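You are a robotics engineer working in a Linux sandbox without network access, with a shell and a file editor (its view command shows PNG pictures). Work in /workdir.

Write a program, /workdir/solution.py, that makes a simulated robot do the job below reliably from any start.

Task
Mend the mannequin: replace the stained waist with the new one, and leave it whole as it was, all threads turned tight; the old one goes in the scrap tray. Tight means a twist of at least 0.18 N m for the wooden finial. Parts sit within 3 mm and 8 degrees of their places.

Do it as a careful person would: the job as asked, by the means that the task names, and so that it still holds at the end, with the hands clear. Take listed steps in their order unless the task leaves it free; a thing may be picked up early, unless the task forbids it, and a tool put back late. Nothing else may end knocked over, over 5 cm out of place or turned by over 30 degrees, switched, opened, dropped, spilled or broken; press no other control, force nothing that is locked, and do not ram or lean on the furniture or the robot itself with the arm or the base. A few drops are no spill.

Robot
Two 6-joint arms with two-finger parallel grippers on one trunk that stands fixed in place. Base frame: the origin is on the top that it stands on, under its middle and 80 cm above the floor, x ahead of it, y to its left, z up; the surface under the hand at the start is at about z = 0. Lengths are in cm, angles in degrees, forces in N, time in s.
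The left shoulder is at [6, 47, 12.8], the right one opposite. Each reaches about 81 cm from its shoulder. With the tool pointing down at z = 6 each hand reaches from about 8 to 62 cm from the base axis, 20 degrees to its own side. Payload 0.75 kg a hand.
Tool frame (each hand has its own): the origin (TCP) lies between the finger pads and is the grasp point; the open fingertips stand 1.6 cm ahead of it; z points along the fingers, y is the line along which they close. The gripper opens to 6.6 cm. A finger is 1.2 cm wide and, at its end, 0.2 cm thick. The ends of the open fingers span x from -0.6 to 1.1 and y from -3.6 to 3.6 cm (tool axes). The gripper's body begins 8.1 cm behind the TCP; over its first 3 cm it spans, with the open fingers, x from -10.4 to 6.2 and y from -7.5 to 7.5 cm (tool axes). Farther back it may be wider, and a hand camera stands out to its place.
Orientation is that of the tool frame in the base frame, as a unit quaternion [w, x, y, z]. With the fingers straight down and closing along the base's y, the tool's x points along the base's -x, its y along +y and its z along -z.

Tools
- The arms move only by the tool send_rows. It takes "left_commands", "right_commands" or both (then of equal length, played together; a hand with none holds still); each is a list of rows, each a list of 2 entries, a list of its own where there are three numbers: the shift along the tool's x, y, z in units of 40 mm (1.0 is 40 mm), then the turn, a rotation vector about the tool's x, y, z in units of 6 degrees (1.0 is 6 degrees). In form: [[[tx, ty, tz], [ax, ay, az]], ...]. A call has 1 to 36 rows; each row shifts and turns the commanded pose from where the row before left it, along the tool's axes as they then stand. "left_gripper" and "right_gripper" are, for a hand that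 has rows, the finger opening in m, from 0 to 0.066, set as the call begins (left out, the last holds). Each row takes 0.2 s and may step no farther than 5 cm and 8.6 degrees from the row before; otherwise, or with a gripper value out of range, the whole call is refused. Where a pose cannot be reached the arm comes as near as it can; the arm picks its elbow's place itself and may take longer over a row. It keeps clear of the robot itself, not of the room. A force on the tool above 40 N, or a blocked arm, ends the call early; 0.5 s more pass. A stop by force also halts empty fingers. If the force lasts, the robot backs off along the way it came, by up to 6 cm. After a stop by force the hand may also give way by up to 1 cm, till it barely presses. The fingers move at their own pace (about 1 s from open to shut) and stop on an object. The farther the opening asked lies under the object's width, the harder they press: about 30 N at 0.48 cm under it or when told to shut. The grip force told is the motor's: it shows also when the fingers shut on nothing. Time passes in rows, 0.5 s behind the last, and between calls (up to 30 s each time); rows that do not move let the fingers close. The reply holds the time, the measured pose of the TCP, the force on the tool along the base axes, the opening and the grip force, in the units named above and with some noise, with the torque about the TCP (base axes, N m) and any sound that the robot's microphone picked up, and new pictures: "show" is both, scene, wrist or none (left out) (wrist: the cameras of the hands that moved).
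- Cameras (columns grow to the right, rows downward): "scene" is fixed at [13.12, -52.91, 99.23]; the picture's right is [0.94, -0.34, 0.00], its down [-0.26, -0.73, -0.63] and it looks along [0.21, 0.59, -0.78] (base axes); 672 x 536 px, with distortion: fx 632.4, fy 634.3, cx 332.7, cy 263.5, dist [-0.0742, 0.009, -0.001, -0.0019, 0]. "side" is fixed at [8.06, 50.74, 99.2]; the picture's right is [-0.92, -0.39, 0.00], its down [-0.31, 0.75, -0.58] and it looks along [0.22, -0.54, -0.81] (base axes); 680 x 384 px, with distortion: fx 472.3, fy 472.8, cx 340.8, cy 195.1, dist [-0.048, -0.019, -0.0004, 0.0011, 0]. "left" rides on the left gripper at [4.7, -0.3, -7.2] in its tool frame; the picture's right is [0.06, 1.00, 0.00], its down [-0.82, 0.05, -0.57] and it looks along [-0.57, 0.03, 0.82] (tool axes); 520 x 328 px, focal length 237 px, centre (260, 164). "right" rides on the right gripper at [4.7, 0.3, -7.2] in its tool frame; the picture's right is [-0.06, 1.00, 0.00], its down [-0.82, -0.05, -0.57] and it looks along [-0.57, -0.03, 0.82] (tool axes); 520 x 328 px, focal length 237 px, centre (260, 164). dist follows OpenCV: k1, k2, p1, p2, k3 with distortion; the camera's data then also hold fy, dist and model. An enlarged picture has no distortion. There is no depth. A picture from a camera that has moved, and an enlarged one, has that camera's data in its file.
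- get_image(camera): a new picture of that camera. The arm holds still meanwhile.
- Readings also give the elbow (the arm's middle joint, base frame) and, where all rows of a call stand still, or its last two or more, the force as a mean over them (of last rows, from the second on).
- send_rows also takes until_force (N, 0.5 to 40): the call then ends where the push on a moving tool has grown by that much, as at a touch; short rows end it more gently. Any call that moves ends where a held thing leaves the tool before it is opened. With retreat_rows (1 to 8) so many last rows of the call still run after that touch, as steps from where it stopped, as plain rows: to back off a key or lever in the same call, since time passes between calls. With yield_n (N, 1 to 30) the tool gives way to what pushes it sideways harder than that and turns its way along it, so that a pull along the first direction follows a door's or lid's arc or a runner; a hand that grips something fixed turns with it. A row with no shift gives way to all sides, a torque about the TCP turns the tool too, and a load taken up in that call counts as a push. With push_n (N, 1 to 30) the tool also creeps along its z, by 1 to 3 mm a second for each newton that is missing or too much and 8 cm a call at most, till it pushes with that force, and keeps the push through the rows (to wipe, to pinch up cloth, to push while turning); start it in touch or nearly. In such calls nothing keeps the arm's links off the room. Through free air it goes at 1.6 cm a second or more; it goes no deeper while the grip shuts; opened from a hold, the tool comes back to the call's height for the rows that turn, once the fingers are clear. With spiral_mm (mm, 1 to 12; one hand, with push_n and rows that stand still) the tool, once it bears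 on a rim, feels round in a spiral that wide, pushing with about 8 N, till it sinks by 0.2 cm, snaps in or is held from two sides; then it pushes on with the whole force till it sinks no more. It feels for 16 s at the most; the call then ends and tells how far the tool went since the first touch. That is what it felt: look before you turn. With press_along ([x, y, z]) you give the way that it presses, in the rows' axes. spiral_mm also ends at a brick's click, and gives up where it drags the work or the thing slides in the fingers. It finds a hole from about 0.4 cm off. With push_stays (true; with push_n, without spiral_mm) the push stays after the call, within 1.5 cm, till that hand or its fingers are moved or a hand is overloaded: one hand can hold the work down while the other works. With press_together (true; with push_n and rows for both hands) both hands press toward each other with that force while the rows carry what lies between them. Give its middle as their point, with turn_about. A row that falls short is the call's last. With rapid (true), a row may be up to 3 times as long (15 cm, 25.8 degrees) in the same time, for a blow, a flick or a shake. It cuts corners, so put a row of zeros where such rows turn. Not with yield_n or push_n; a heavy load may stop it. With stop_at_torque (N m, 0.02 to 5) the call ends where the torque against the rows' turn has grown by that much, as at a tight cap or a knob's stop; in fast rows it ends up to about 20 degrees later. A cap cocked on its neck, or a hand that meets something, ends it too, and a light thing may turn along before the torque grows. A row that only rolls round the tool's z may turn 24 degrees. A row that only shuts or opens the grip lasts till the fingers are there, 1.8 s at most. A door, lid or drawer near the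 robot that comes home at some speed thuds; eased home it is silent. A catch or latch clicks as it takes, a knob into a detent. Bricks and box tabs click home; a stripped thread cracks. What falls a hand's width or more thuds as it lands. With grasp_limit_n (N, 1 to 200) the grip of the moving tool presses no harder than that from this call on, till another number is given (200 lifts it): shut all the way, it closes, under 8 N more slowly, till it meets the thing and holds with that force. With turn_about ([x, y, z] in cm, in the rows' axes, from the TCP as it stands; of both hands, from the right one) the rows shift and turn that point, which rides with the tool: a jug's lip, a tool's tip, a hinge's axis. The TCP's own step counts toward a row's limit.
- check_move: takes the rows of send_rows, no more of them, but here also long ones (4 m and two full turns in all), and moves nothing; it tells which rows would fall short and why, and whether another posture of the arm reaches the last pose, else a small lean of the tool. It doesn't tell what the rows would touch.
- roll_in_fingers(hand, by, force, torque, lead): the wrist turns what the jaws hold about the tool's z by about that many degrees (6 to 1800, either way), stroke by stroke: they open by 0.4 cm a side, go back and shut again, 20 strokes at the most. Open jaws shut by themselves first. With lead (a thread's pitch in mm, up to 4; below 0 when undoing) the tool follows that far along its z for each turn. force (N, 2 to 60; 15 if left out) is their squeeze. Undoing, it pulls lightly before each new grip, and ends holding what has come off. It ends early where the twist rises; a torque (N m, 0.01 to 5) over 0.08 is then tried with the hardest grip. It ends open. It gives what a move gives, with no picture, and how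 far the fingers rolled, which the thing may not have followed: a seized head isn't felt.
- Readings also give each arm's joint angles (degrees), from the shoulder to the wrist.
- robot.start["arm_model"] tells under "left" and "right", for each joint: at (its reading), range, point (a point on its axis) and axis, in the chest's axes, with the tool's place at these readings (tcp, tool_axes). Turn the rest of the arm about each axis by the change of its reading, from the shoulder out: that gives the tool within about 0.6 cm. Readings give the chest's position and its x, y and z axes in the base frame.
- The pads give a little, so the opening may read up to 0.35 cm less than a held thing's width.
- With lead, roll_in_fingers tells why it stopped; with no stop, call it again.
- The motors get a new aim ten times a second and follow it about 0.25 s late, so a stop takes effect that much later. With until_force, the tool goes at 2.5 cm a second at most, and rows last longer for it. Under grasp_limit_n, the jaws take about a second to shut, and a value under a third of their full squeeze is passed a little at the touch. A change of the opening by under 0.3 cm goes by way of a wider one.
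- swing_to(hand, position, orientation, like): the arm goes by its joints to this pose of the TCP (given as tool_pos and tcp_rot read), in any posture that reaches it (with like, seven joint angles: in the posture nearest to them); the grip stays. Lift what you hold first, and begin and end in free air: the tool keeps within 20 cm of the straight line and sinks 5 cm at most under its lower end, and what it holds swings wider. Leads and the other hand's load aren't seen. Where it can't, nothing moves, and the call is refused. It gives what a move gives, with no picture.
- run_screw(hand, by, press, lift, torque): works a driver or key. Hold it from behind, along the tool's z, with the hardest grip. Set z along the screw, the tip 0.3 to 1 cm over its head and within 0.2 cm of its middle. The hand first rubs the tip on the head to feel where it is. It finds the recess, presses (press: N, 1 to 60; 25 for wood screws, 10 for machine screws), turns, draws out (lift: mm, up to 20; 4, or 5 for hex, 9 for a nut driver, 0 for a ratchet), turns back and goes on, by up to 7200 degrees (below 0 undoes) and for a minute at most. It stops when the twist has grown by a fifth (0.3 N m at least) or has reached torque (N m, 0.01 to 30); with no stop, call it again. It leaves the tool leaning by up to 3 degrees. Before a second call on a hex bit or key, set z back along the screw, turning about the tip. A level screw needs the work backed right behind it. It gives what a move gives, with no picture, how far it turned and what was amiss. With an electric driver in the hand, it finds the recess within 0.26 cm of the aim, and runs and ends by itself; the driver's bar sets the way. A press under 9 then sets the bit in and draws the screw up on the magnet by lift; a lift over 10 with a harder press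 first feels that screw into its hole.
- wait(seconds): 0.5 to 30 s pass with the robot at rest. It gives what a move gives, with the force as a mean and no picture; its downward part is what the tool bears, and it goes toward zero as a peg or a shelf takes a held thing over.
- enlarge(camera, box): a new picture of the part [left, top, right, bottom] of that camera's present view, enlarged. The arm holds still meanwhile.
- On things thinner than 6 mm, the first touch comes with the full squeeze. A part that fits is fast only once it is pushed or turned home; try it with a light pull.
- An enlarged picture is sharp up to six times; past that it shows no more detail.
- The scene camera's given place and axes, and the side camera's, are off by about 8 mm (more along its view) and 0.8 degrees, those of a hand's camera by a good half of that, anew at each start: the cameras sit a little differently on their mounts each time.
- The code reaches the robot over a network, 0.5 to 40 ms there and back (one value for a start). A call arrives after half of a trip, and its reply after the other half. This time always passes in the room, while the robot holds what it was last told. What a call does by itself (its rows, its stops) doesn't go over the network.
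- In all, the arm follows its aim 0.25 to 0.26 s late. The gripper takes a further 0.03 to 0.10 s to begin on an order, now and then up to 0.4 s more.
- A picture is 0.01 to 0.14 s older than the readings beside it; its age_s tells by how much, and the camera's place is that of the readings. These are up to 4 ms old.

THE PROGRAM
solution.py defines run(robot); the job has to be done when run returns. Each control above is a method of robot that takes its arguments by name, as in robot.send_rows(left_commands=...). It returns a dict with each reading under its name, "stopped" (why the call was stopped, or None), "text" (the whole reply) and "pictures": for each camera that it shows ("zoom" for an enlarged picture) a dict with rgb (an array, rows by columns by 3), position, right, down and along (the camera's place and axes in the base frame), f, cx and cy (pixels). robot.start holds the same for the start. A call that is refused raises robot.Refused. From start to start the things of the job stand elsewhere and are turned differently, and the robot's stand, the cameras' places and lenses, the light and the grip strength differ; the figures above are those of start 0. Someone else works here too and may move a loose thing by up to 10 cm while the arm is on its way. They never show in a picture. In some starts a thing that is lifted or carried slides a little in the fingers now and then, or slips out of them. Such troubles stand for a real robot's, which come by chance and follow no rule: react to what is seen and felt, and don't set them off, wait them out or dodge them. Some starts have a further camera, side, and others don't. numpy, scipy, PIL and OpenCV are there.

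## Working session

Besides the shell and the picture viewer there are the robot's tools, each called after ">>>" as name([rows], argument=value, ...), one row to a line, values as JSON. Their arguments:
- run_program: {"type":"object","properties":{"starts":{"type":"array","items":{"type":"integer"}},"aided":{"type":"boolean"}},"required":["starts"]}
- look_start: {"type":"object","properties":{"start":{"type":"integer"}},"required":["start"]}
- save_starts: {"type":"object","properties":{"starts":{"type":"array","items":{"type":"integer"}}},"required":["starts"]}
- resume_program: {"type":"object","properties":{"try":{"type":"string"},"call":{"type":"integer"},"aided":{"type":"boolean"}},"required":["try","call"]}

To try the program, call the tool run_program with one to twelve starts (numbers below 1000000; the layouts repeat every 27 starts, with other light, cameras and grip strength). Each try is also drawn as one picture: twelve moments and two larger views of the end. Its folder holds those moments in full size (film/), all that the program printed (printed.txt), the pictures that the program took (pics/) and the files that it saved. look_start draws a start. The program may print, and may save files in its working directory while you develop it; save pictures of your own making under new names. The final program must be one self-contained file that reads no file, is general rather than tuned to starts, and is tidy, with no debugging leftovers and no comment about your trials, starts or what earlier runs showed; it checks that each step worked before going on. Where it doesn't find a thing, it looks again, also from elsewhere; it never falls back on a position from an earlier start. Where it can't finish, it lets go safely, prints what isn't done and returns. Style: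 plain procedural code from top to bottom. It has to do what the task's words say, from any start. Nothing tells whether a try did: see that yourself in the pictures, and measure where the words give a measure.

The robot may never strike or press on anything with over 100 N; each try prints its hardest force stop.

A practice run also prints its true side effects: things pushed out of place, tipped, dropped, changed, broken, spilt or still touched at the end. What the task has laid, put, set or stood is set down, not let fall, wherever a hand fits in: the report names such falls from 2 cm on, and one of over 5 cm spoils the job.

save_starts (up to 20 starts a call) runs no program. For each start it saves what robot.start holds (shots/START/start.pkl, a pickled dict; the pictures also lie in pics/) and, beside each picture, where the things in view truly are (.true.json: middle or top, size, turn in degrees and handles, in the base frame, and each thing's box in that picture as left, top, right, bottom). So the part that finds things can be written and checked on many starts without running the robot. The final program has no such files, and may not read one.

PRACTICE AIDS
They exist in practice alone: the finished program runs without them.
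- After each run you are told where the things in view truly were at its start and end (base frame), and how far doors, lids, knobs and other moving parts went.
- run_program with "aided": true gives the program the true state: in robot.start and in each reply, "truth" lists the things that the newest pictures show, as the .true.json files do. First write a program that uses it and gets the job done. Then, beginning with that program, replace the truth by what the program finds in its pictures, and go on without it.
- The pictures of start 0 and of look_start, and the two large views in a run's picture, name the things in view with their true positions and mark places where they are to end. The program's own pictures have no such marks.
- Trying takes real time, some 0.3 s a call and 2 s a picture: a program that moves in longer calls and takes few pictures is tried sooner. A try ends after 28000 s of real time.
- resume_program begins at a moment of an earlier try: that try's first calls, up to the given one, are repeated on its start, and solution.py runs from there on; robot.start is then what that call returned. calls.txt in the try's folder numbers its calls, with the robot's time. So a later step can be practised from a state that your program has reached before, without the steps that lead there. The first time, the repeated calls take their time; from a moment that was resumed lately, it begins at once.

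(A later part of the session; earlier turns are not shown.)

```bash
cd /workdir; cat dev/p2_vision.py dev/p3_kin.py dev/p4_motion.py
```

```text
# ---------------------------------------------------------------- pictures

PLANES = np.float32([[0.35, 1, 1], [0.45, 0, -1], [0.2, -1, 0]])


def view_of(picture):
    """A picture with its camera's data and its logarithmic planes: light, red less blue, red less green."""
    frame = pose(picture["position"], np.stack([picture[k] for k in ("right", "down", "along")], 1))
    frame[:3, :3] = Rotation.from_matrix(frame[:3, :3]).as_matrix()
    rgb = picture["rgb"].astype(np.float32) + 20
    return {"frame": frame, "f": np.array([picture["f"], picture.get("fy", picture["f"])]),
            "centre": np.array([picture["cx"], picture["cy"]]) - 0.5, "dist": picture.get("dist", np.zeros(5)),
            "rgb": rgb, "planes": np.log(rgb) @ PLANES, "size": np.array(rgb.shape[1::-1])}


def project(view, points):
    local = (np.asarray(points, float) - view["frame"][:3, 3]) @ view["frame"][:3, :3]
    flat = np.clip(local[..., :2] / np.maximum(local[..., 2:], 0.1), -1.6, 1.6)
    if np.any(view["dist"]):
        k1, k2, p1, p2, _ = view["dist"]
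        x, y = flat[..., 0], flat[..., 1]
        r2 = np.minimum(x * x + y * y, 1.2)
        scale = 1 + k1 * r2 + k2 * r2 * r2
        flat = np.stack([x * scale + 2 * p1 * x * y + p2 * (r2 + 2 * x * x),
                         y * scale + 2 * p2 * x * y + p1 * (r2 + 2 * y * y)], -1)
    return view["centre"] + view["f"] * flat


def in_picture(view, pixels, margin=2):
    return np.all((pixels > margin) & (pixels < view["size"] - 1 - margin), -1)


def sample(image, pixels):
    """The image's values at a two-dimensional array of pixel positions."""
    return cv2.remap(image, pixels.astype(np.float32), None, cv2.INTER_LINEAR,
                     borderMode=cv2.BORDER_REPLICATE)


def pixels_per_cm(view, point):
    return view["f"][0] / max(1.0, (point - view["frame"][:3, 3]) @ view["frame"][:3, 2])


# ---------------------------------------------------------------- what a shape looks like

def surface(shape, level, angle):
    """Points on a stack of rings; level counts the rings from the foot, angle goes round."""
    rings = shape["rings"]
    z, a, b, offset = (np.interp(level, np.arange(len(rings)), column) for column in rings.T)
    x, y = np.cos(angle), np.sin(angle)
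    return np.stack(np.broadcast_arrays(a * x, b * y + offset * np.abs(y), z), -1)


def facing(shape, level, angle, eye):
    """The cosine between the surface's normal and the line of sight."""
    point = surface(shape, level, angle)
    normal = np.cross(surface(shape, level, angle + 1e-3) - point, surface(shape, level + 1e-3, angle) - point)
    return np.sum(unit(normal * 1e6) * unit(eye - point), -1)


def contains(shape, points, margin):
    z, a, b, offset = shape["rings"].T
    height = points[..., 2]
    x = points[..., 0] / np.maximum(np.interp(height, z, a) - margin, 1e-3)
    depth = np.interp(height, z, b) + np.sign(points[..., 1]) * np.interp(height, z, offset)
    y = points[..., 1] / np.maximum(depth - margin, 1e-3)
    return (height > z[0] + margin) & (height < z[-1] - margin) & (x * x + y * y < 1)


def ring_marks(shape, eye, spacing):
    """Level, angle, direction (0 upward, 1 round) and kind of the lines that show on a shape."""
    rings, marks = shape["rings"], []
    last = len(rings) - 1
    count = int(np.clip(2 * np.pi * rings[:, 1:3].mean() / spacing, 24, 120))
    angles = (np.arange(count) + 0.5) * 2 * np.pi / count
    for band in range(last):
        count = max(1, int(np.linalg.norm(rings[band + 1, :3] - rings[band, :3]) / spacing))
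        levels = band + (np.arange(count) + 0.5) / count
        cosine = facing(shape, levels[:, None], angles[None], eye)
        following = np.roll(cosine, -1, 1)
        for i, j in zip(*np.nonzero(cosine * following < 0)):
            share = cosine[i, j] / (cosine[i, j] - following[i, j])
            marks.append((levels[i], angles[j] + share * (angles[1] - angles[0]), 0, EDGE))
        for seam, kind in shape.get("seams", ()):
            shown = facing(shape, levels, np.radians(seam), eye) > 0.3
            marks += [(level, np.radians(seam), 0, kind) for level in levels[shown]]
    for ring in range(last + 1):
        below = facing(shape, ring - 0.01, angles, eye) > 0 if ring else np.full(len(angles), eye[2] < rings[0, 0])
        above = (facing(shape, ring + 0.01, angles, eye) > 0 if ring < last
                 else np.full(len(angles), eye[2] > rings[-1, 0]))
        every = max(1, int(rings[:, 1:3].mean() / max(rings[ring, 1:3].mean(), 0.1)))
        marks += [(ring, angle, 1, EDGE) for angle in angles[below != above][::every]]
        if ring in (0, last):
            marks += [(ring, angle, 1, CREASE) for angle in angles[below & above][::every]]
    return np.array(marks, float).reshape(-1, 4)


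def along_line(start, end, spacing):
    start, end = np.array(start, float), np.array(end, float)
    count = max(2, int(np.linalg.norm(end - start) / spacing))
    points = start + ((np.arange(count) + 0.5) / count)[:, None] * (end - start)
    return points, np.tile(unit(end - start), (count, 1))


def shape_lines(shape, eye, spacing):
    """Points, directions and kinds of the lines on a shape, in its own frame, seen from the eye."""
    pieces = []
    if "rings" in shape:
        level, angle, around, kind = ring_marks(shape, eye, spacing).T
        points = surface(shape, level, angle)
        ahead = surface(shape, level + 1e-3 * (1 - around), angle + 1e-3 * around)
        pieces.append((points, unit((ahead - points) * 1e3), kind))
    for start, end, one_side, other_side in shape.get("edges", ()):
        sight = unit(eye - np.array(start))
        shown = [sight @ side > 0.02 for side in (one_side, other_side)]
        if any(shown):
            points, directions = along_line(start, end, spacing / 2)
            pieces.append((points, directions, np.full(len(points), CREASE if all(shown) else EDGE)))
    if not pieces:
        return np.zeros((0, 3)), np.zeros((0, 3)), np.zeros(0)
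    return tuple(np.concatenate(column) for column in zip(*pieces))


def hidden(points, eye, solids):
    """Which points lie behind one of the solids, each a shape with its pose."""
    reach = np.linalg.norm(eye - points, axis=1)
    steps = np.minimum(np.geomspace(0.12, 16, 40)[None], 0.95 * reach[:, None])
    rays = points[:, None] + steps[..., None] * unit(eye - points)[:, None]
    result = np.zeros(len(points), bool)
    for shape, frame in solids:
        if "rings" in shape:
            result |= contains(shape, carry(inverse(frame), rays), 0.03).any(1)
        elif "opening" in shape:
            x, y, z = np.moveaxis(carry(inverse(frame), rays), -1, 0)
            back, out = FINGERTIP + 0.1 - z, np.abs(y) - shape["opening"] / 2
            result |= ((back > 0) & (np.abs(x) < 0.8 + 0.45 * back) & (out > 0) & (out < 0.6 + 0.5 * back)).any(1)
    return result


def body_lines(view, body, frame, others=(), spacing=None):
    """The visible lines of a body (shapes with their poses in it), in the body's frame."""
    eye = view["frame"][:3, 3]
    solids = [(shape, frame @ place) for shape, place in body]
    spacing = spacing or max(0.1, 5 / pixels_per_cm(view, solids[-1][1][:3, 3]))
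    points, directions, kinds, owners = [], [], [], []
    for index, (shape, place) in enumerate(body):
        point, direction, kind = shape_lines(shape, carry(inverse(frame @ place), eye), spacing)
        points.append(carry(place, point))
        directions.append(direction @ place[:3, :3].T)
        kinds.append(kind)
        owners.append(np.full(len(kind), index))
    points, directions, kinds, owners = map(np.concatenate, (points, directions, kinds, owners))
    placed = carry(frame, points)
    keep = in_picture(view, project(view, placed), 4)
    keep &= np.abs(np.sum(directions @ frame[:3, :3].T * unit(placed - eye), 1)) < 0.97
    keep[keep] = ~hidden(placed[keep], eye, solids + list(others))
    return points[keep], directions[keep], kinds[keep].astype(int), owners[keep]


def line_pixels(view, frame, points, directions):
    pixels = project(view, carry(frame, points))
    tangents = unit(project(view, carry(frame, points + 0.01 * directions)) - pixels)
    return pixels, tangents


def line_evidence(view, pixels, tangents, kinds, scale, reach):
    """How strongly (0 to 1) each line shows at each half-pixel offset across it."""
    widths = {SEAM: max(1.3, 0.075 * scale), TAPE: max(1.6, 0.19 * scale)}
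    pad = max(12, int(2 * max(widths.values())) + 5)
    offsets = np.arange(-2 * reach - pad, 2 * reach + pad + 1) / 2
    normals = tangents[:, ::-1] * [1, -1]
    grid = pixels[:, None] + offsets[None, :, None] * normals[:, None]
    profile = sum(sample(view["rgb"], grid + k * tangents[:, None]) for k in (-2, -1, 0, 1, 2)) / 5
    profile = cv2.GaussianBlur(profile, (7, 1), 1.0)
    rise = (np.roll(profile, -2, 1) - np.roll(profile, 2, 1)) / cv2.GaussianBlur(profile, (41, 1), 9.0)
    rise, profile = np.linalg.norm(rise @ PLANES * [1, 1.6, 1.6], axis=-1), np.log(profile) @ PLANES
    strength = rise / np.where(kinds == CREASE, 0.08, 0.11)[:, None]
    for kind, limit in ((SEAM, 0.07), (TAPE, 0.45)):
        gap = int(round(2 * widths[kind]))
        light = cv2.blur(profile[..., 0], (gap // 4 * 2 + 1, 1))
        left, right = np.roll(light, gap, 1) - light, np.roll(light, -gap, 1) - light
        dip = np.minimum((left + right) / 2, 1.6 * np.minimum(left, right))
        strength = np.where((kinds == kind)[:, None], np.maximum(dip, 0) / limit, strength)
    strength = np.where(in_picture(view, grid, 1), strength, 0)
    return offsets[pad:-pad], normals, strength[:, pad:-pad]


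def line_peaks(offsets, strength):
    """The four best places of each line, to a fraction of a pixel, and their worth."""
    left, middle, right = strength[:, :-2], strength[:, 1:-1], strength[:, 2:]
    peak = np.where((middle > left) & (middle >= right), middle, 0)
    shift = np.clip(0.25 * (left - right) / np.minimum(left - 2 * middle + right, -1e-6), -0.25, 0.25)
    best = np.argsort(-peak, 1)[:, :4]
    peak = np.take_along_axis(peak, best, 1)
    return np.take_along_axis(offsets[1:-1] + shift, best, 1), peak ** 2 / (1 + peak ** 2)


def refine(views, body, frame, prior, spread, pivot, others=(), reaches=(8, 5, 3)):
    """Draws the body's lines onto those in the views; gives the pose, the share of lines met and the covariance.

    The pose is held to the prior by the spread (cm and degrees) about the pivot, a point of the body."""
    for reach in reaches:
        centre = carry(frame, pivot)
        slopes, places, worth, noise = [], [], [], []
        for view in views:
            points, directions, kinds, _ = body_lines(view, body, frame, others)
            if len(points) < 8:
                continue
            scale = pixels_per_cm(view, carry(frame, points.mean(0)))
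            pixels, tangents = line_pixels(view, frame, points, directions)
            offsets, normals, strength = line_evidence(view, pixels, tangents, kinds, scale, reach + 1)
            place, value = line_peaks(offsets, strength)
            moved = [project(view, carry(stepped(frame, 0.01 * axis, centre), points)) for axis in np.eye(6)]
            slopes.append(np.stack([np.sum((m - pixels) * normals, 1) / 0.01 for m in moved], 1))
            places.append(place)
            worth.append(value)
            noise.append(np.full(len(points), 0.45 + 0.012 * scale))
        if not slopes:
            return frame, 0.0, None
        slopes, places, worth, noise = map(np.concatenate, (slopes, places, worth, noise))
        away = np.concatenate([centre - carry(prior, pivot), turn_of(frame[:3, :3] @ prior[:3, :3].T)])
        stiffness, step = np.diag(1 / np.square(spread)), np.zeros(6)
        for width in np.geomspace(reach / 2, reach / 6, 7):
            width = np.maximum(width, noise)
            misses = places - (slopes @ step)[:, None]
            votes = worth * np.exp(-0.5 * (misses / width[:, None]) ** 2)
            total = votes.sum(1) + 1e-9
            weights = total / (total + 0.25) / (3 * width) ** 2
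            pull = slopes.T @ (weights * (votes * misses).sum(1) / total) - stiffness @ (away + step)
            covariance = np.linalg.inv(slopes.T @ (weights[:, None] * slopes) + stiffness)
            step += covariance @ pull
        frame = stepped(frame, step, centre)
    misses = places - (slopes @ step)[:, None]
    return frame, float((worth * np.exp(-0.5 * (misses / (1.5 * noise[:, None])) ** 2)).max(1).mean()), covariance


def table_white(view):
    """The colour of the bare table top, as this camera shows it."""
    x, y = np.meshgrid(np.arange(8.0, 56), np.arange(-60.0, 60))
    pixels = project(view, np.stack([x, y, 0 * x], -1))
    values = sample(view["planes"], pixels)[in_picture(view, pixels)]
    values = values[values[:, 0] > np.percentile(values[:, 0], 45)]
    return np.median(values[values[:, 0] <= np.percentile(values[:, 0], 85)], 0)


def colour_map(view, colour):
    """How well (0 to 1) each pixel has this colour."""
    values = cv2.GaussianBlur(view["planes"], (0, 0), 0.8) - view["white"]
    low, high = np.array(COLOURS[colour], np.float32).T
    inside = np.minimum(values - low, high - values) / np.float32([0.3, 0.06, 0.04]) + 0.5
    return np.clip(inside.min(-1), 0, 1).astype(np.float32)


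def line_maps(view, scale, kinds):
    """For each kind of line and each of eight directions, how strongly it shows at each pixel."""
    def slope(image, dx, dy):
        return cv2.Sobel(image, cv2.CV_32F, dx, dy, ksize=3, scale=1 / (8 if dx + dy == 1 else 4))

    maps = {}
    for kind in kinds:
        blur = {SEAM: max(0.8, 0.045 * scale), TAPE: max(1.0, 0.1 * scale)}.get(kind, max(0.8, 0.03 * scale))
        image = cv2.GaussianBlur(view["planes"] * np.float32([1, 1.6, 1.6]), (0, 0), blur)
        size = np.hypot(blur, 0.7)
        if kind == EDGE:
            gx, gy = slope(image, 1, 0), slope(image, 0, 1)
            xx, xy, yy = (np.sum(product, -1) for product in (gx * gx, gx * gy, gy * gy))
        else:
            gx, gy, xx, xy, yy = (slope(image[..., 0], *order) for order in ((1, 0), (0, 1), (2, 0), (1, 1), (0, 2)))
        for direction in range(8):
            c, s = float(np.cos(direction * np.pi / 8)), float(np.sin(direction * np.pi / 8))
            across, along = s * s * xx - 2 * s * c * xy + c * c * yy, c * c * xx + 2 * s * c * xy + s * s * yy
            if kind == EDGE:
                strength = (np.sqrt(np.abs(across)) - 1.5 * np.sqrt(np.abs(along))) * size / 0.035
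            else:
                strength = (across - np.abs(along)) * size ** 2 - np.abs(c * gy - s * gx) * size
                strength /= 0.025 if kind == SEAM else 0.2
            strength = np.maximum(strength, 0).astype(np.float32) ** 2
            maps[kind, direction] = strength / (1 + strength)
    return maps


def body_patches(view, body, frame, others):
    """Points spread over the visible surface of a body, in its frame, and their colours."""
    eye, points, colours = view["frame"][:3, 3], [np.zeros((0, 3))], []
    for shape, place in body:
        if "rings" in shape and "colour" in shape:
            rings = shape["rings"]
            heights = np.linspace(rings[0, 0], rings[-1, 0], 7)[1:-1:2]
            level, angle = np.meshgrid(np.interp(heights, rings[:, 0], np.arange(len(rings))), np.arange(0.2, 6.3, 0.45))
            shown = facing(shape, level, angle, carry(inverse(frame @ place), eye)) > 0.25
            found = [surface(shape, level[shown], angle[shown])]
            for end, sign in ((0, -1), (len(rings) - 1, 1)):
                if "seams" in shape and sign * (carry(inverse(frame @ place), eye)[2] - rings[end, 0]) > 3:
                    found.append(surface(shape, end, np.arange(0.2, 6.3, 0.45)) * [0.75, 0.75, 1])
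            points.append(carry(place, np.concatenate(found)))
            colours += [shape["colour"]] * len(points[-1])
    points = np.concatenate(points)
    keep = ~hidden(carry(frame, points), eye, [(shape, frame @ place) for shape, place in body] + list(others))
    return points[keep], np.array(colours)[keep]


def search(view, body, priors, spread, pivot, others=(), tries=40):
    """Slides the body over the whole range of each prior; gives the best poses with their priors."""
    scale = pixels_per_cm(view, carry(priors[0], pivot))
    sets = [body_lines(view, body, prior, others) for prior in priors]
    extent = max([np.ptp(lines[0], axis=0).max() for lines in sets if len(lines[0])], default=0)
    if extent == 0:
        return []
    shrink = min(1.0, 70 / (extent * scale))
    reach = int(np.clip(3 * max(spread[:3]) * scale * shrink, 4, 60))
    cell = int(round(2 / shrink)) | 1
    size = tuple(int(n) for n in np.round(view["size"] * shrink))
    ratio = np.array(size) / view["size"]

    def coarse(image, widen):
        image = cv2.resize(cv2.dilate(image, np.ones((cell, cell))) if widen else image, size, interpolation=cv2.INTER_AREA)
        if widen:
            image = cv2.GaussianBlur(image, (0, 0), 0.7) - 0.6 * cv2.GaussianBlur(image, (0, 0), 6)
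        return cv2.copyMakeBorder(image, *[2 * reach + 1] * 4, cv2.BORDER_CONSTANT, value=0 if widen else 0.3)

    kinds = {EDGE} | {kind for lines in sets for kind in lines[2] if kind != CREASE}
    maps = {key: coarse(image, True) for key, image in line_maps(view, scale, kinds).items()}
    maps.update({(colour, 0): 0.5 * coarse(colour_map(view, colour), False)
                 for colour in {shape["colour"] for shape, _ in body if "colour" in shape}})
    shifts = np.arange(-reach, reach + 1)
    shifts = np.stack(np.meshgrid(shifts, shifts), -1) / (scale * shrink) @ view["frame"][:3, :2].T
    generator, found = np.random.default_rng(0), []
    for prior, (points, directions, kinds, _) in zip(priors, sets):
        if len(points) < 20:
            continue
        chosen = generator.permutation(len(points))[:200]
        points, directions, kinds = points[chosen], directions[chosen], np.where(kinds == CREASE, EDGE, kinds)[chosen]
        patches, colours = body_patches(view, body, prior, others)
        weights = np.r_[np.full(len(points), 1 / len(points)), np.full(len(patches), 1 / max(1, len(patches)))]
        for attempt in range(tries):
            step = generator.normal(size=6) * spread * (attempt > 0)
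            step[:3] = (step[:3] @ view["frame"][:3, 2]) * view["frame"][:3, 2]
            frame = stepped(prior, step, carry(prior, pivot))
            pixels, tangents = line_pixels(view, frame, points, directions)
            keys = list(zip(kinds, np.round(np.arctan2(*tangents.T[::-1]) * 8 / np.pi).astype(int) % 8))
            keys += [(colour, 0) for colour in colours]
            pixels = np.concatenate([pixels, project(view, carry(frame, patches))])
            cells = np.clip(np.round((pixels + 0.5) * ratio - 0.5).astype(int) + reach + 1, 0, np.array(size) + 2 * reach + 1)
            score = -0.006 * (np.sum(((shifts + step[:3]) / spread[:3]) ** 2, -1) + np.sum((step[3:] / spread[3:]) ** 2))
            for key, (u, v), weight in zip(keys, cells, weights):
                score += weight * maps[key][v:v + 2 * reach + 1, u:u + 2 * reach + 1]
            best = np.unravel_index(np.argmax(score), score.shape)
            found.append((score[best], shifted(frame, shifts[best]), prior))
    found.sort(key=lambda entry: -entry[0])
    return [(frame, prior, 1 / shrink) for _, frame, prior in found]


def locate(views, body, priors, spread, pivot, others=(), tries=40, rivals=3):
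    """The pose of the body that suits the views best, near one of the priors, with its score and covariance."""
    spread, pivot, best, started = np.array(spread, float), np.array(pivot, float), (priors[0], 0.0, None), []
    corners = pivot + 3 * np.r_[np.eye(3), -np.eye(3)]
    for frame, prior, cell in search(views[0], body, priors, spread, pivot, others, tries):
        if any(np.abs(carry(frame, corners) - carry(other, corners)).max() < 0.5 for other in started):
            continue
        started.append(frame)
        reaches = (int(2.5 * cell) + 4, int(1.5 * cell) + 3, int(0.7 * cell) + 3, 3)
        best = max(best, refine(views, body, frame, prior, spread, pivot, others, reaches), key=lambda fit: fit[1])
        if len(started) == rivals:
            break
    return best


# ---------------------------------------------------------------- the arms' geometry

SIDE = {"left": 1, "right": -1}
UPPER_ARM, FOREARM, HAND = np.array([5.955, 30.0]), 30.0, 20.0
PAD = np.array([0.47, 0, 0.96])
JOINT_LOW = np.array([-170, -100, 20, -168, 10, -168])
JOINT_HIGH = np.array([170, 67, 168, 168, 122, 168])


def shoulder_of(hand):
    return np.array([6.0, 47.0 * SIDE[hand], 12.8])


def arm_chain(hand, joints):
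    """The elbow, the wrist and the tool's pose at these joint angles."""
    base = turn([0, 0, joints[0]])
    elbow = shoulder_of(hand) + base @ turn([0, joints[1], 0]) @ [UPPER_ARM[0], 0, UPPER_ARM[1]]
    forearm = base @ turn([0, joints[1] + joints[2], 0])
    wrist = elbow + FOREARM * forearm[:, 2]
    axes = forearm @ turn([0, 0, joints[3]]) @ turn([0, joints[4], 0]) @ turn([0, 0, joints[5]])
    return elbow, wrist, pose(wrist + HAND * axes[:, 2], axes)


def joints_for(hand, tool):
    """The joint angles for a tool pose, with the elbow up and the wrist not flipped, or None."""
    reach = tool[:3, 3] - HAND * tool[:3, 2] - shoulder_of(hand)
    out, span, upper = np.hypot(*reach[:2]), np.linalg.norm(reach), np.linalg.norm(UPPER_ARM)
    cosine = (span ** 2 - upper ** 2 - FOREARM ** 2) / (2 * upper * FOREARM)
    if abs(cosine) >= 1:
        return None
    bend, offset = np.arccos(cosine), np.arctan2(*UPPER_ARM)
    lift = np.arctan2(out, reach[2]) - np.arctan2(FOREARM * np.sin(bend), upper + FOREARM * cosine)
    first = [heading(reach), np.degrees(lift - offset), np.degrees(bend + offset)]
    rest = (turn([0, 0, first[0]]) @ turn([0, first[1] + first[2], 0])).T @ tool[:3, :3]
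    return np.array(first + [heading(rest[:, 2]), np.degrees(np.arccos(np.clip(rest[2, 2], -1, 1))),
                             heading([-rest[2, 0], rest[2, 1]])])


def tool_pose(place, bearing, lean):
    """The tool with its pads at the place, leaning from straight down toward the bearing, its camera below."""
    return pose(place, turn([0, 0, bearing]) @ turn([0, 180 - lean, 0])) @ pose(-PAD)


def backed(tool, distance):
    return tool @ pose([0, 0, -distance])


# ---------------------------------------------------------------- moving the arms

ARMS = {}
JOINT_FRICTION = np.array([0.15, 0.6, 0.3, 0.15, 0.25, 0.15])
JOINT_PLAY = np.array([0.15, 0.12, 0.2, 0.5, 0.4, 0.5])
ERROR_SPREAD = np.array([1.5, 1.5, 1.5, 3, 2, 3, 1.5, 1.5, 0.3])
ERROR_DRIFT = np.array([0.05, 0.05, 0.05, 0.15, 0.15, 0.15, 0.05, 0.05, 0.05])
FULLY_OPEN = 6.6


def note(reply):
    for hand, arm in ARMS.items():
        if hand + "_tool_pos" in reply:
            w, x, y, z = reply[hand + "_tcp_rot"]
            arm["read"] = pose(reply[hand + "_tool_pos"], Rotation.from_quat([x, y, z, w]).as_matrix())
            arm["joints"] = joints_for(hand, arm["read"])
            arm["opening"] = reply[hand + "_grip_width"]
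            arm["force"] = np.array(reply[hand + "_contact_force"])
            arm["torque"] = np.array(reply[hand + "_ft_torque"])
    return reply


def set_up_arms(robot):
    """An arm's error is what its six joints (degrees) and its foot (cm) differ by from the readings."""
    for hand, side in SIDE.items():
        axes = [[0.06 * side, -0.8118, -0.5808], [0.9982, 0.049 * side, 0.0344 * side], [0, -0.5818, 0.8133]]
        ARMS[hand] = {"mount": pose([4.94, -0.3 * side, -7.3], Rotation.from_matrix(axes).as_matrix()),
                      "white": table_white(view_of(robot.start["pictures"][hand])),
                      "sag": np.array([0, -0.5, 0, 0, 0, 0]), "error": np.zeros(9),
                      "doubt": np.diag(ERROR_SPREAD ** 2), "held": None}
    note(robot.start)
    for arm in ARMS.values():
        arm["aim"] = arm["read"]


def tool_of(hand, change=0):
    """Where the tool truly is, as far as the arm's error is known."""
    error = ARMS[hand]["error"] + change
    return shifted(arm_chain(hand, ARMS[hand]["joints"] + error[:6])[2], error[6:])


def posture_for(hand, tool):
    """The joint readings at which the tool truly has this pose, or None."""
    error = ARMS[hand]["error"]
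    joints = joints_for(hand, shifted(tool, -error[6:]))
    return None if joints is None else joints - error[:6]


def send(robot, hand, aims, **options):
    """Sends the hand's command through these poses; gives the reason if it was stopped."""
    arm, rows, last = ARMS[hand], [], ARMS[hand]["aim"]
    for aim in aims:
        for following in between(last, aim, 4.9, 8.5):
            step = inverse(last) @ following
            rows.append([(step[:3, 3] / 4).tolist(), (turn_of(step[:3, :3]) / 6).tolist()])
            last = following
    for first in range(0, len(rows), 36):
        reply = note(robot.send_rows(**{hand + "_commands": rows[first:first + 36]}, **options))
        if reply["stopped"] or "out of reach" in reply["text"]:
            arm["aim"] = arm["read"]
            return reply["stopped"] or "out of reach"
    arm["aim"] = last
    return None


def follow(robot, hand, path, learn=True, **options):
    """Plays a path of joint angles, each joint's command leading by as much as friction holds it back."""
    arm = ARMS[hand]
    if any(joints is None for joints in path):
        return "out of reach"
    angles = np.array([arm["joints"]] + path)
    steps = np.diff(angles, axis=0)
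    travelled = np.abs(angles[1:] - angles[np.maximum(np.arange(len(steps)) - 2, 0)])
    leads = arm["sag"] + JOINT_FRICTION * np.sign(steps) * np.clip(travelled / JOINT_PLAY, 0, 1)
    commands = list(angles[1:] + leads)
    commands[-1:] = [commands[-1] - share * steps[-1] for share in (0.4, 0.15, 0.04, 0)]
    stopped = send(robot, hand, [arm_chain(hand, command)[2] for command in commands], **options)
    if learn and not stopped:
        arm["sag"] = np.clip(arm["sag"] + 0.7 * (path[-1] - arm["joints"]), -3, 3)
    return stopped


def expect_free(stopped):
    if stopped:
        raise Setback("the arm was stopped: " + stopped)


def glide(robot, hand, goal, step=1.5, learn=True):
    """Moves the tool in a straight line."""
    expect_free(follow(robot, hand, [posture_for(hand, tool) for tool in between(tool_of(hand), goal, step)], learn))


def settle(robot, hand, goal, step=1.5, within=0.15):
    """Moves the tool in a straight line and corrects it till it is there."""
    for _ in range(3):
        glide(robot, hand, goal, step)
        if np.all(gap(tool_of(hand), goal) < [within, 7 * within]):
            break


def set_grip(robot, hand, opening, force=200):
    send(robot, hand, [ARMS[hand]["aim"]], **{hand + "_gripper": opening / 100}, grasp_limit_n=force)
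```

```bash
cd /workdir; cat dev/p5_plan.py dev/p6_look.py
```

```text
# ---------------------------------------------------------------- where things are, and room for the arms

THINGS = {}  # the poses of what stands on the table
STACK = {}  # the heights of the parts on the stand's post
TABLE_GRID = (77, 44)
TABLE = np.array([(12.0 + column, row - 38.0, 0.0) for row, column in np.ndindex(TABLE_GRID)])
TRUNK = {"blocks": [(0, 0, 50, 6, 6, 50)]}
FRONT_LIMIT = 57
HAND_BALLS = np.array([(0.5, 3.6, 0.7, 0.8), (0.5, -3.6, 0.7, 0.8), (0.3, 4.4, -2, 1.5), (0.3, -4.4, -2, 1.5),
                       (0, 5, -5.5, 2), (0, -5, -5.5, 2), (4.9, 0, -7.6, 1.5), (3, 0, -10.5, 2.5),
                       (0, 5.3, -9.8, 2.3), (0, -5.3, -9.8, 2.3), (0, 0, -10.5, 3), (-5, 0, -10.3, 2.3),
                       (-8.5, 0, -10.2, 2.1), (0, 0, -15, 3.5)])
GRIP_HEIGHT = {"finial": 1.1, "neck": 1.25, "shoulder": 1.25, "bust": 2.9, "stained waist": 2.4, "new waist": 2.4}
HOVER = 8


def frame_of(name):
    return THINGS[name] if name in THINGS else shifted(THINGS["stand"], STACK[name] * UP)


def body_of(name, without=None):
    """A thing as shapes with their poses in it; the stand counts with the parts on it."""
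    if name != "stand":
        return [(SHAPES[name], np.eye(4))]
    top = max(height + SHAPES[part]["size"][2] for part, height in STACK.items())
    return [(shape, np.eye(4)) for shape in post_above(top) + [SHAPES["base"]]] + [
        (SHAPES[part], pose(height * UP)) for part, height in STACK.items() if part != without]


def solids(without=None):
    """The shapes of all known things but one, with their poses."""
    return [(shape, frame @ place) for name, frame in THINGS.items() if name != without
            for shape, place in body_of(name, without)]


def obstacles(without=None):
    blocks = [(inverse(frame @ pose(block[:3])), block[3:])
              for shape, frame in solids(without) + [(TRUNK, np.eye(4))] for block in shape["blocks"]]
    return tuple(map(np.array, zip(*blocks)))


def distances(points, blocks):
    """How far each point lies from the nearest block."""
    frames, halves = blocks
    local = np.abs(np.einsum("bij,pj->pbi", frames[:, :3, :3], points) + frames[:, :3, 3])
    radius = halves[:, :2].min(1)
    aside = np.linalg.norm(np.maximum(local[..., :2] - halves[:, :2] + radius[:, None], 0), axis=-1) - radius
    above = local[..., 2] - halves[:, 2]
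    return np.where((aside > 0) & (above > 0), np.hypot(aside, above), np.maximum(aside, above)).min(1)


def room(hand, joints, blocks, held=None):
    """The least distance of the arm, and of what it holds, from the things and the table."""
    error = ARMS[hand]["error"]
    elbow, wrist, tool = arm_chain(hand, joints + error[:6])
    balls = [np.c_[carry(tool, HAND_BALLS[:, :3]), HAND_BALLS[:, 3]], np.c_[np.linspace(wrist, elbow, 7), np.full(7, 4)]]
    if held:
        length, depth, height = SHAPES[held[0]]["size"]
        middles = [(x * (length - depth), 0, max(height / 2, depth - 0.5)) for x in (-1, 0, 1)]
        balls.append(np.c_[carry(tool @ held[1], middles), np.full(3, depth + 0.3)])
    balls = np.concatenate(balls)
    points, radii = balls[:, :3] + error[6:], balls[:, 3]
    return min((distances(points, blocks) - radii).min(), (points[:, 2] - radii)[2:].min(),
               (FRONT_LIMIT + 0.3 * points[:, 2] - points[:, 0] - radii).min())


def leeway(joints):
    """How many degrees the joints have left to their limits."""
    return -1 if joints is None else np.minimum(joints - JOINT_LOW, JOINT_HIGH - joints).min()


def ease(hand, tools, blocks, held=None):
    """How comfortably (up to 30) the arm takes all these tool poses; 0 if it cannot."""
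    postures = []
    for tool in tools:
        postures.append(posture_for(hand, tool))
        if leeway(postures[-1]) <= 0:
            return 0
    least = min(room(hand, joints, blocks, held) for joints in postures)
    return 0 if least < 0.3 else min(20, *map(leeway, postures)) * min(1.5, 0.5 + least / 2)


def best_pose(hands, tools):
    """The hand and the pose that it takes most comfortably; the earlier poses are preferred."""
    blocks = obstacles()
    choices = [(ease(hand, [tool], blocks, ARMS[hand]["held"]), hand, tool) for tool in tools for hand in hands]
    best = max(choices, key=lambda choice: choice[0])
    if best[0] == 0:
        raise Setback("no pose to look from is within reach")
    return best[1:]


def joint_path(corners):
    path = []
    for start, end in zip(corners, corners[1:]):
        count = int(np.ceil(max(1, *np.abs(end - start) / [4, 4, 5, 7, 7, 7])))
        path += list(np.linspace(start, end, count + 1)[1:])
    return path


def postures_above(hand, tool):
    """Postures with the tool raised to several heights, drawn toward the shoulder where it has to be."""
    inward = unit((shoulder_of(hand) - tool[:3, 3]) * [1, 1, 0])
    found = []
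    for height, least in ((20, 0), (30, 0), (40, 0), (tool[2, 3] + 4, 8), (36, 12)):
        raised = (posture_for(hand, shifted(tool, (height - tool[2, 3]) * UP + pull * inward))
                  for pull in range(least, 25, 4))
        if height > tool[2, 3]:
            found += [joints for joints in raised if leeway(joints) > 0][:1]
    return found


def travel(robot, hand, goal):
    """Takes the arm by its joints to a pose, on the shortest way that keeps clear of the things."""
    arm, blocks, end = ARMS[hand], obstacles(), posture_for(hand, goal)
    if end is None:
        raise Setback("a pose is out of reach")
    ready = joints_for(hand, tool_pose([24, 34 * SIDE[hand], 36], -35 * SIDE[hand], 30))
    firsts, lasts = ([[]] + [[joints] for joints in postures_above(hand, tool)] for tool in (tool_of(hand), goal))
    paths = sorted((joint_path([arm["joints"]] + first + middle + last + [end])
                    for first in firsts for middle in ([], [ready]) for last in lasts), key=len)
    needed = min(2.8, *(room(hand, joints, blocks, arm["held"]) for joints in (arm["joints"], end))) - 0.3
    for path in paths:
        if all(room(hand, joints, blocks, arm["held"]) > needed for joints in path):
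            return expect_free(follow(robot, hand, path))
    raise Setback("no free way for the " + hand + " arm")


def rest(robot, hand):
    """Takes the arm aside, where it hides nothing."""
    goal = tool_pose([37, 56 * SIDE[hand], 20], 16 * SIDE[hand], 0)
    if gap(tool_of(hand), goal)[0] > 4:
        travel(robot, hand, goal)


def make_room_for(robot, hand):
    for other in SIDE:
        if other != hand:
            rest(robot, other)


# ---------------------------------------------------------------- choosing grips and places

def grips_for(name):
    """The ways to hold a part across its depth: hand, lean and the tool's pose in the part's frame."""
    rings, height = SHAPES[name]["rings"], GRIP_HEIGHT[name]
    place = [0, np.interp(height, rings[:, 0], rings[:, 3]), height]
    bearings, leans = (range(0, 360, 45), (20,)) if name == "finial" else ((0, 180), (45, 58, 32, 12))
    return [(hand, lean, tool_pose(place, bearing, lean)) for lean in leans for hand in SIDE for bearing in bearings]


def over_post(frame):
    return np.linalg.norm(frame[:2, 3] - THINGS["stand"][:2, 3]) < 2


def raised(frame):
    """Where a part is clear of the post, or of its neighbours on the table."""
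    return shifted(frame, (POST_TOP + 2.5 - frame[2, 3] if over_post(frame) else 7) * UP)


def usable(grips, frame, blocks):
    """The grips by which a part can be taken from, or set at, this pose, each with its ease; the best first."""
    rated = []
    for hand, lean, grip in grips:
        tool = frame @ grip
        tools = [tool, backed(tool, HOVER / 2), backed(tool, HOVER), between(tool, raised(frame) @ grip, 6)[0],
                 raised(frame) @ grip]
        rated.append((ease(hand, tools, blocks) * (1 - abs(lean - 45) / 200), (hand, lean, grip)))
    return sorted((entry for entry in rated if entry[0] > 0), key=lambda entry: -entry[0])


def parking_places(name, bare):
    """Places on the bare table with room round them for the part, the roomiest first."""
    length = SHAPES[name]["size"][0]
    places = TABLE[(bare > length + 1.5) & np.all(TABLE % 2 == 0, 1)]
    around = distances(places + UP, obstacles(name)) - length
    cost = 0.15 * np.linalg.norm(places - frame_of(name)[:3, 3], axis=1) - np.minimum(around, 8)
    return places[around > 1.5][np.argsort(cost[around > 1.5])]


def plan_leg(name, goals, bare):
    """The grip and the end pose for a part: one of the goals, or else a place on the table on the way."""
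    blocks, grips = obstacles(name), grips_for(name)
    takes = usable(grips, frame_of(name), blocks)
    if not takes:
        raise Setback("the " + name + " cannot be reached")
    direct = [(min(taking, giving), way, goal) for taking, way in takes for goal in goals
              for giving, _ in usable([way], goal, blocks)]
    best = max(direct, key=lambda choice: choice[0], default=(0,))
    if best[0] > 6:
        return best[1:]
    gives = [entry for goal in goals for entry in usable(grips, goal, blocks)]
    for share in (0.6, 0.1):
        firsts, seconds = ({id(way[2]): way for rating, way in rated if rating > share * max(r for r, _ in rated)}
                           for rated in (takes, gives))
        for place in parking_places(name, bare)[:80]:
            choices = []
            for yaw in range(0, 360, 30):
                frame = upright(*place, yaw)
                leg = usable(list(firsts.values())[:3], frame, blocks)
                onward = usable(seconds.values(), frame, blocks) if leg and goals else leg
                if onward:
                    choices.append((min(leg[0][0], onward[0][0]), leg[0][1], frame))
            choice = max(choices, key=lambda choice: choice[0], default=(0,))
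            if choice[0] > max(30 * share, best[0]):
                return choice[1:]
    if best[0] > 0:
        return best[1:]
    raise Setback("there is no way to move the " + name)


# ---------------------------------------------------------------- looking

CAMERAS = {}  # for each fixed camera, the correction to its given pose
LEAST_SCORE = 0.36


def middle_of(name):
    return (14 if name == "stand" else SHAPES[name]["size"][2] / 2) * UP


def in_hand(hand):
    """The fingers and what they hold, as solids that may hide other things."""
    arm, tool = ARMS[hand], tool_of(hand)
    held = [(SHAPES[arm["held"][0]], tool @ arm["held"][1])] if arm["held"] else []
    return [({"opening": arm["opening"]}, tool)] + held


def take_view(robot, camera):
    view = view_of(note(robot.get_image(camera=camera))["pictures"][camera])
    if camera in ARMS:
        view["frame"], view["white"] = tool_of(camera) @ ARMS[camera]["mount"], ARMS[camera]["white"]
    else:
        view["frame"] = CAMERAS[camera] @ view["frame"]
        view["white"] = table_white(view)
    return view


def enlarged(robot, camera, view, point, radius):
    """A closer picture of what lies round a point of the camera's view."""
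    middle, half = project(view, point), max(45, radius * pixels_per_cm(view, point))
    corners = np.clip([middle - half, middle + half], 0, view["size"])
    picture = robot.enlarge(camera=camera, box=[int(value) for value in corners.ravel()])["pictures"]["zoom"]
    return {**view_of(picture), "white": view["white"], "frame": view["frame"]}


def calibrate(robot, hand):
    """Finds how the hand's camera sits on its mount, from where it shows the fingers against the table."""
    arm, side = ARMS[hand], SIDE[hand]
    for place, bearing in (([24, 38 * side, 33], -25), ([30, 40 * side, 35], -40), ([20, 40 * side, 35], -10)):
        travel(robot, hand, tool_pose(place, bearing * side, 0))
        view = {**take_view(robot, hand), "frame": arm["mount"]}
        frame, score, _ = locate([view], [(fingers(arm["opening"]), np.eye(4))], [np.eye(4)],
                                 [0.35, 0.35, 0.35, 0.3, 0.3, 0.3], arm["mount"][:3, 3], tries=25)
        if score > 0.75:
            arm["mount"] = inverse(frame) @ arm["mount"]
            return
    raise Setback("the " + hand + " camera does not show its fingers")


def likely_places(view, name):
    """The places on the table where the view shows a patch of a thing's colour and size, the best first."""
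    known = np.zeros(view["size"][::-1], np.uint8)
    for shape, frame in solids(name):
        if "rings" in shape:
            points = surface(shape, np.arange(len(shape["rings"]))[:, None], np.arange(0, 6.3, 0.3)) * [1.1, 1.1, 1]
            pixels = project(view, carry(frame, points.reshape(-1, 3))).round().astype(np.int32)
            cv2.fillConvexPoly(known, cv2.convexHull(pixels), 1)
    circle = np.array([turn([0, 0, angle])[:, 0] for angle in range(0, 360, 15)])
    far_side = np.outer(circle @ (TABLE.mean(0) - view["frame"][:3, 3]) > 0, UP)
    worth = []
    for shape, place in body_of(name):
        if "colour" in shape:
            length, depth, height = shape["size"]
            colours = colour_map(view, shape["colour"]) * (1 - known)
            worth.append(0)
            for radius, weight in ((0.4 * depth, 0.3), (0.85 * depth, 0.7), (length + 0.6, -0.7)):
                pixels = project(view, TABLE[:, None] + carry(place, radius * circle + height * far_side))
                worth[-1] += weight * (sample(colours, pixels) * in_picture(view, pixels)).mean(1)
    worth, places = cv2.GaussianBlur(np.mean(worth, 0).reshape(TABLE_GRID), (0, 0), 0.8).ravel(), []
    while worth.max() > 0.15 and len(places) < 4:
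        places.append(TABLE[np.argmax(worth)])
        worth[np.linalg.norm(TABLE - places[-1], axis=1) < length + 3] = 0
    return places


def faced_by_tape(view, name, frame):
    """The pose with its front where the black tape is; None if the view shows neither front nor back."""
    flip = upright(0, 0, 0, 180)
    frame = frame @ flip if carry(inverse(frame), view["frame"][:3, 3])[1] > 0 else frame
    points, directions, kinds, _ = body_lines(view, body_of(name), frame, solids(name))
    tape = kinds == TAPE
    if tape.sum() < 8:
        return None
    pixels, tangents = line_pixels(view, frame, points[tape], directions[tape])
    scale = pixels_per_cm(view, carry(frame, middle_of(name)))
    strength = line_evidence(view, pixels, tangents, kinds[tape], scale, int(0.3 * scale) + 2)[2]
    return frame if np.median(strength.max(1)) > 0.7 else frame @ flip


def find_front(robot, name):
    """Looks at a broad side of a thing with a hand's camera, to tell its front from its back."""
    frame, middle = THINGS[name], carry(THINGS[name], middle_of(name))
    hand, tool = best_pose(SIDE, [backed(tool_pose(middle, yaw_of(frame) + side + aside, lean), 14)
                                  for aside in (0, 35, -35) for lean in (40, 20) for side in (90, -90)])
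    make_room_for(robot, hand)
    travel(robot, hand, tool)
    view = take_view(robot, hand)
    seen, score, _ = locate([view], body_of(name), [frame], [1.2, 1.2, 1, 3, 3, 5], middle_of(name),
                            solids(name) + in_hand(hand))
    faced = faced_by_tape(view, name, seen) if score > LEAST_SCORE else None
    if faced is None:
        raise Setback("the front of the " + name + " cannot be told from its back")
    if faced[:3, 0] @ frame[:3, 0] < 0:
        THINGS[name] = frame @ upright(0, 0, 0, 180)


def spot(robot, camera, name):
    """Searches a camera's view for a thing; gives its pose and the enlarged view, or None."""
    view, best = take_view(robot, camera), (LEAST_SCORE, None)
    radius, play = {"stand": (18, 1.2), "tray": (14, 2)}.get(name, (8.5, 1))
    for place in likely_places(view, name):
        close = enlarged(robot, camera, view, place + middle_of(name), radius)
        yaws = [0] if name == "finial" else range(0, 180 if name == "tray" else 360, 15)
        frame, score, _ = locate([close], body_of(name), [upright(*place, yaw) for yaw in yaws],
                                 [play, play, 0.6, 1, 1, 6], middle_of(name), solids(name), tries=4, rivals=4)
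        best = max(best, (score, (frame, close)), key=lambda entry: entry[0])
        if score > LEAST_SCORE + 0.2:
            break
    return best[1]


def find(robot, name):
    """Searches the table for a thing: with the fixed cameras, then from above with the hands' cameras."""
    overviews = [(hand, tool_pose([x, 18 * side, 38], bearing * side, 5))
                 for x, bearing in ((22, -30), (38, -75)) for hand, side in SIDE.items()]
    for camera, tool in [(camera, None) for camera in CAMERAS] + overviews:
        make_room_for(robot, camera)
        if tool is not None:
            travel(robot, camera, tool)
        found = spot(robot, camera, name)
        if found:
            frame, close = found
            faced = frame if name in ("tray", "finial") else faced_by_tape(close, name, frame)
            frame = levelled(frame if faced is None else faced, middle_of(name))
            sight = carry(frame, middle_of(name)) - close["frame"][:3, 3]
            height = np.clip(frame[2, 3], 0, 1 if name in SEAT else 0)
            THINGS[name] = shifted(frame, sight * (height - frame[2, 3]) / sight[2])
            if faced is None:
                find_front(robot, name)
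            return
    raise Setback("the " + name + " is nowhere to be seen")


def register_cameras(robot):
    """Corrects the fixed cameras' poses so that they all show the stand in the same place."""
    for camera in CAMERAS:
        stand = THINGS["stand"]
        close = enlarged(robot, camera, take_view(robot, camera), carry(stand, middle_of("stand")), 18)
        seen, score, _ = locate([close], body_of("stand"), [stand], [1.5, 1.5, 1.5, 0.6, 0.6, 1], middle_of("stand"))
        if score > LEAST_SCORE:
            CAMERAS[camera] = stand @ inverse(seen) @ CAMERAS[camera]


def bare_table(robot):
    """For each place on the table, how far round it the fixed cameras show nothing but the bare top."""
    make_room_for(robot, None)
    bare = np.zeros(len(TABLE), bool)
    for camera in CAMERAS:
        view = take_view(robot, camera)
        pixels = project(view, TABLE[None])
        bare |= (sample(cv2.medianBlur(colour_map(view, "bare"), 5), pixels)[0] > 0.4) & in_picture(view, pixels[0])
    grid = np.pad(bare.reshape(TABLE_GRID), 1).astype(np.uint8)
    return cv2.distanceTransform(grid, cv2.DIST_L2, 5)[1:-1, 1:-1].ravel()


def look_at_stand(robot, hand, without=None):
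    """Corrects the arm's error from where its camera shows the mannequin, but for one part; gives the view."""
    arm, stand, view, tool = ARMS[hand], THINGS["stand"], take_view(robot, hand), tool_of(hand)
    slopes = np.stack([offset(tool_of(hand, 0.01 * axis), tool) / 0.01 for axis in np.eye(9)], 1)
    doubt = arm["doubt"] + np.diag(ERROR_DRIFT ** 2)
    expected = slopes @ doubt @ slopes.T
    spread = np.sqrt(np.diag(expected)) + np.repeat([0.2, 0.6], 3)
    others = solids("stand") + in_hand(hand) + ([(SHAPES[without], frame_of(without))] if without else [])
    seen, score, noise = locate([view], body_of("stand", without), [stand], spread,
                                carry(inverse(stand), tool[:3, 3]), others)
    if score < LEAST_SCORE:
        raise Setback("the mannequin is not where it was")
    gain = doubt @ slopes.T @ np.linalg.inv(expected + noise + np.diag(np.repeat([0.03, 0.2], 3) ** 2))
    arm["error"] = arm["error"] + gain @ offset(stand @ inverse(seen) @ tool, tool)
    arm["doubt"] = doubt - gain @ slopes @ doubt
    view["frame"] = stand @ inverse(seen) @ view["frame"]
    return view


def measure_height(robot, hand, name):
    """Measures how high a part sits on the post; gives its height above its seat."""
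    view = look_at_stand(robot, hand, name)
    seen, score, _ = locate([view], body_of(name), [frame_of(name)], [0.06, 0.06, 0.4, 0.7, 0.7, 2], middle_of(name),
                            solids(name) + in_hand(hand))
    if score < LEAST_SCORE:
        raise Setback("the " + name + " is not on the post")
    STACK[name] = seen[2, 3] - THINGS["stand"][2, 3]
    return STACK[name] - SEAT[name]


def look_at(robot, hand, name, spread=0.8):
    """Brings the hand's knowledge of a thing's pose up to date."""
    if name in STACK:
        look_at_stand(robot, hand)
        return
    view = take_view(robot, hand)
    seen, score, _ = locate([view], body_of(name), [THINGS[name]], np.array([1, 1, 0.8, 2, 2, 6]) * spread,
                            middle_of(name), solids(name) + in_hand(hand))
    if score < LEAST_SCORE or tilt_of(seen) > 8:
        raise Setback("the " + name + " is not where it was")
    THINGS[name] = levelled(seen, middle_of(name))


def look_in_hand(robot, hand):
    """Measures how the held part sits between the fingers."""
    arm, view, tool = ARMS[hand], take_view(robot, hand), tool_of(hand)
    name, place = arm["held"]
    view["frame"] = inverse(place) @ arm["mount"]
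    seen, score, _ = locate([view], body_of(name), [np.eye(4)], [0.3, 0.1, 0.3, 1, 4, 2], GRIP_HEIGHT[name] * UP,
                            [({"opening": arm["opening"]}, inverse(place))])
    if score < LEAST_SCORE:
        raise Setback("the " + name + " is not in the hand")
    arm["held"] = name, place @ seen


def acquaint(robot, hand):
    """Lets the arm learn its error by looking at the mannequin from two sides."""
    place = THINGS["stand"][:3, 3]
    radial = heading(place - shoulder_of(hand))
    make_room_for(robot, hand)
    for height, side in ((19, 1), (25, -1)):
        tools = [backed(tool_pose(place + height * UP, radial + side * aside, lean), 13)
                 for lean in (45, 32, 58) for aside in (35, 50, 20)]
        travel(robot, hand, best_pose([hand], tools)[1])
        look_at_stand(robot, hand)
```

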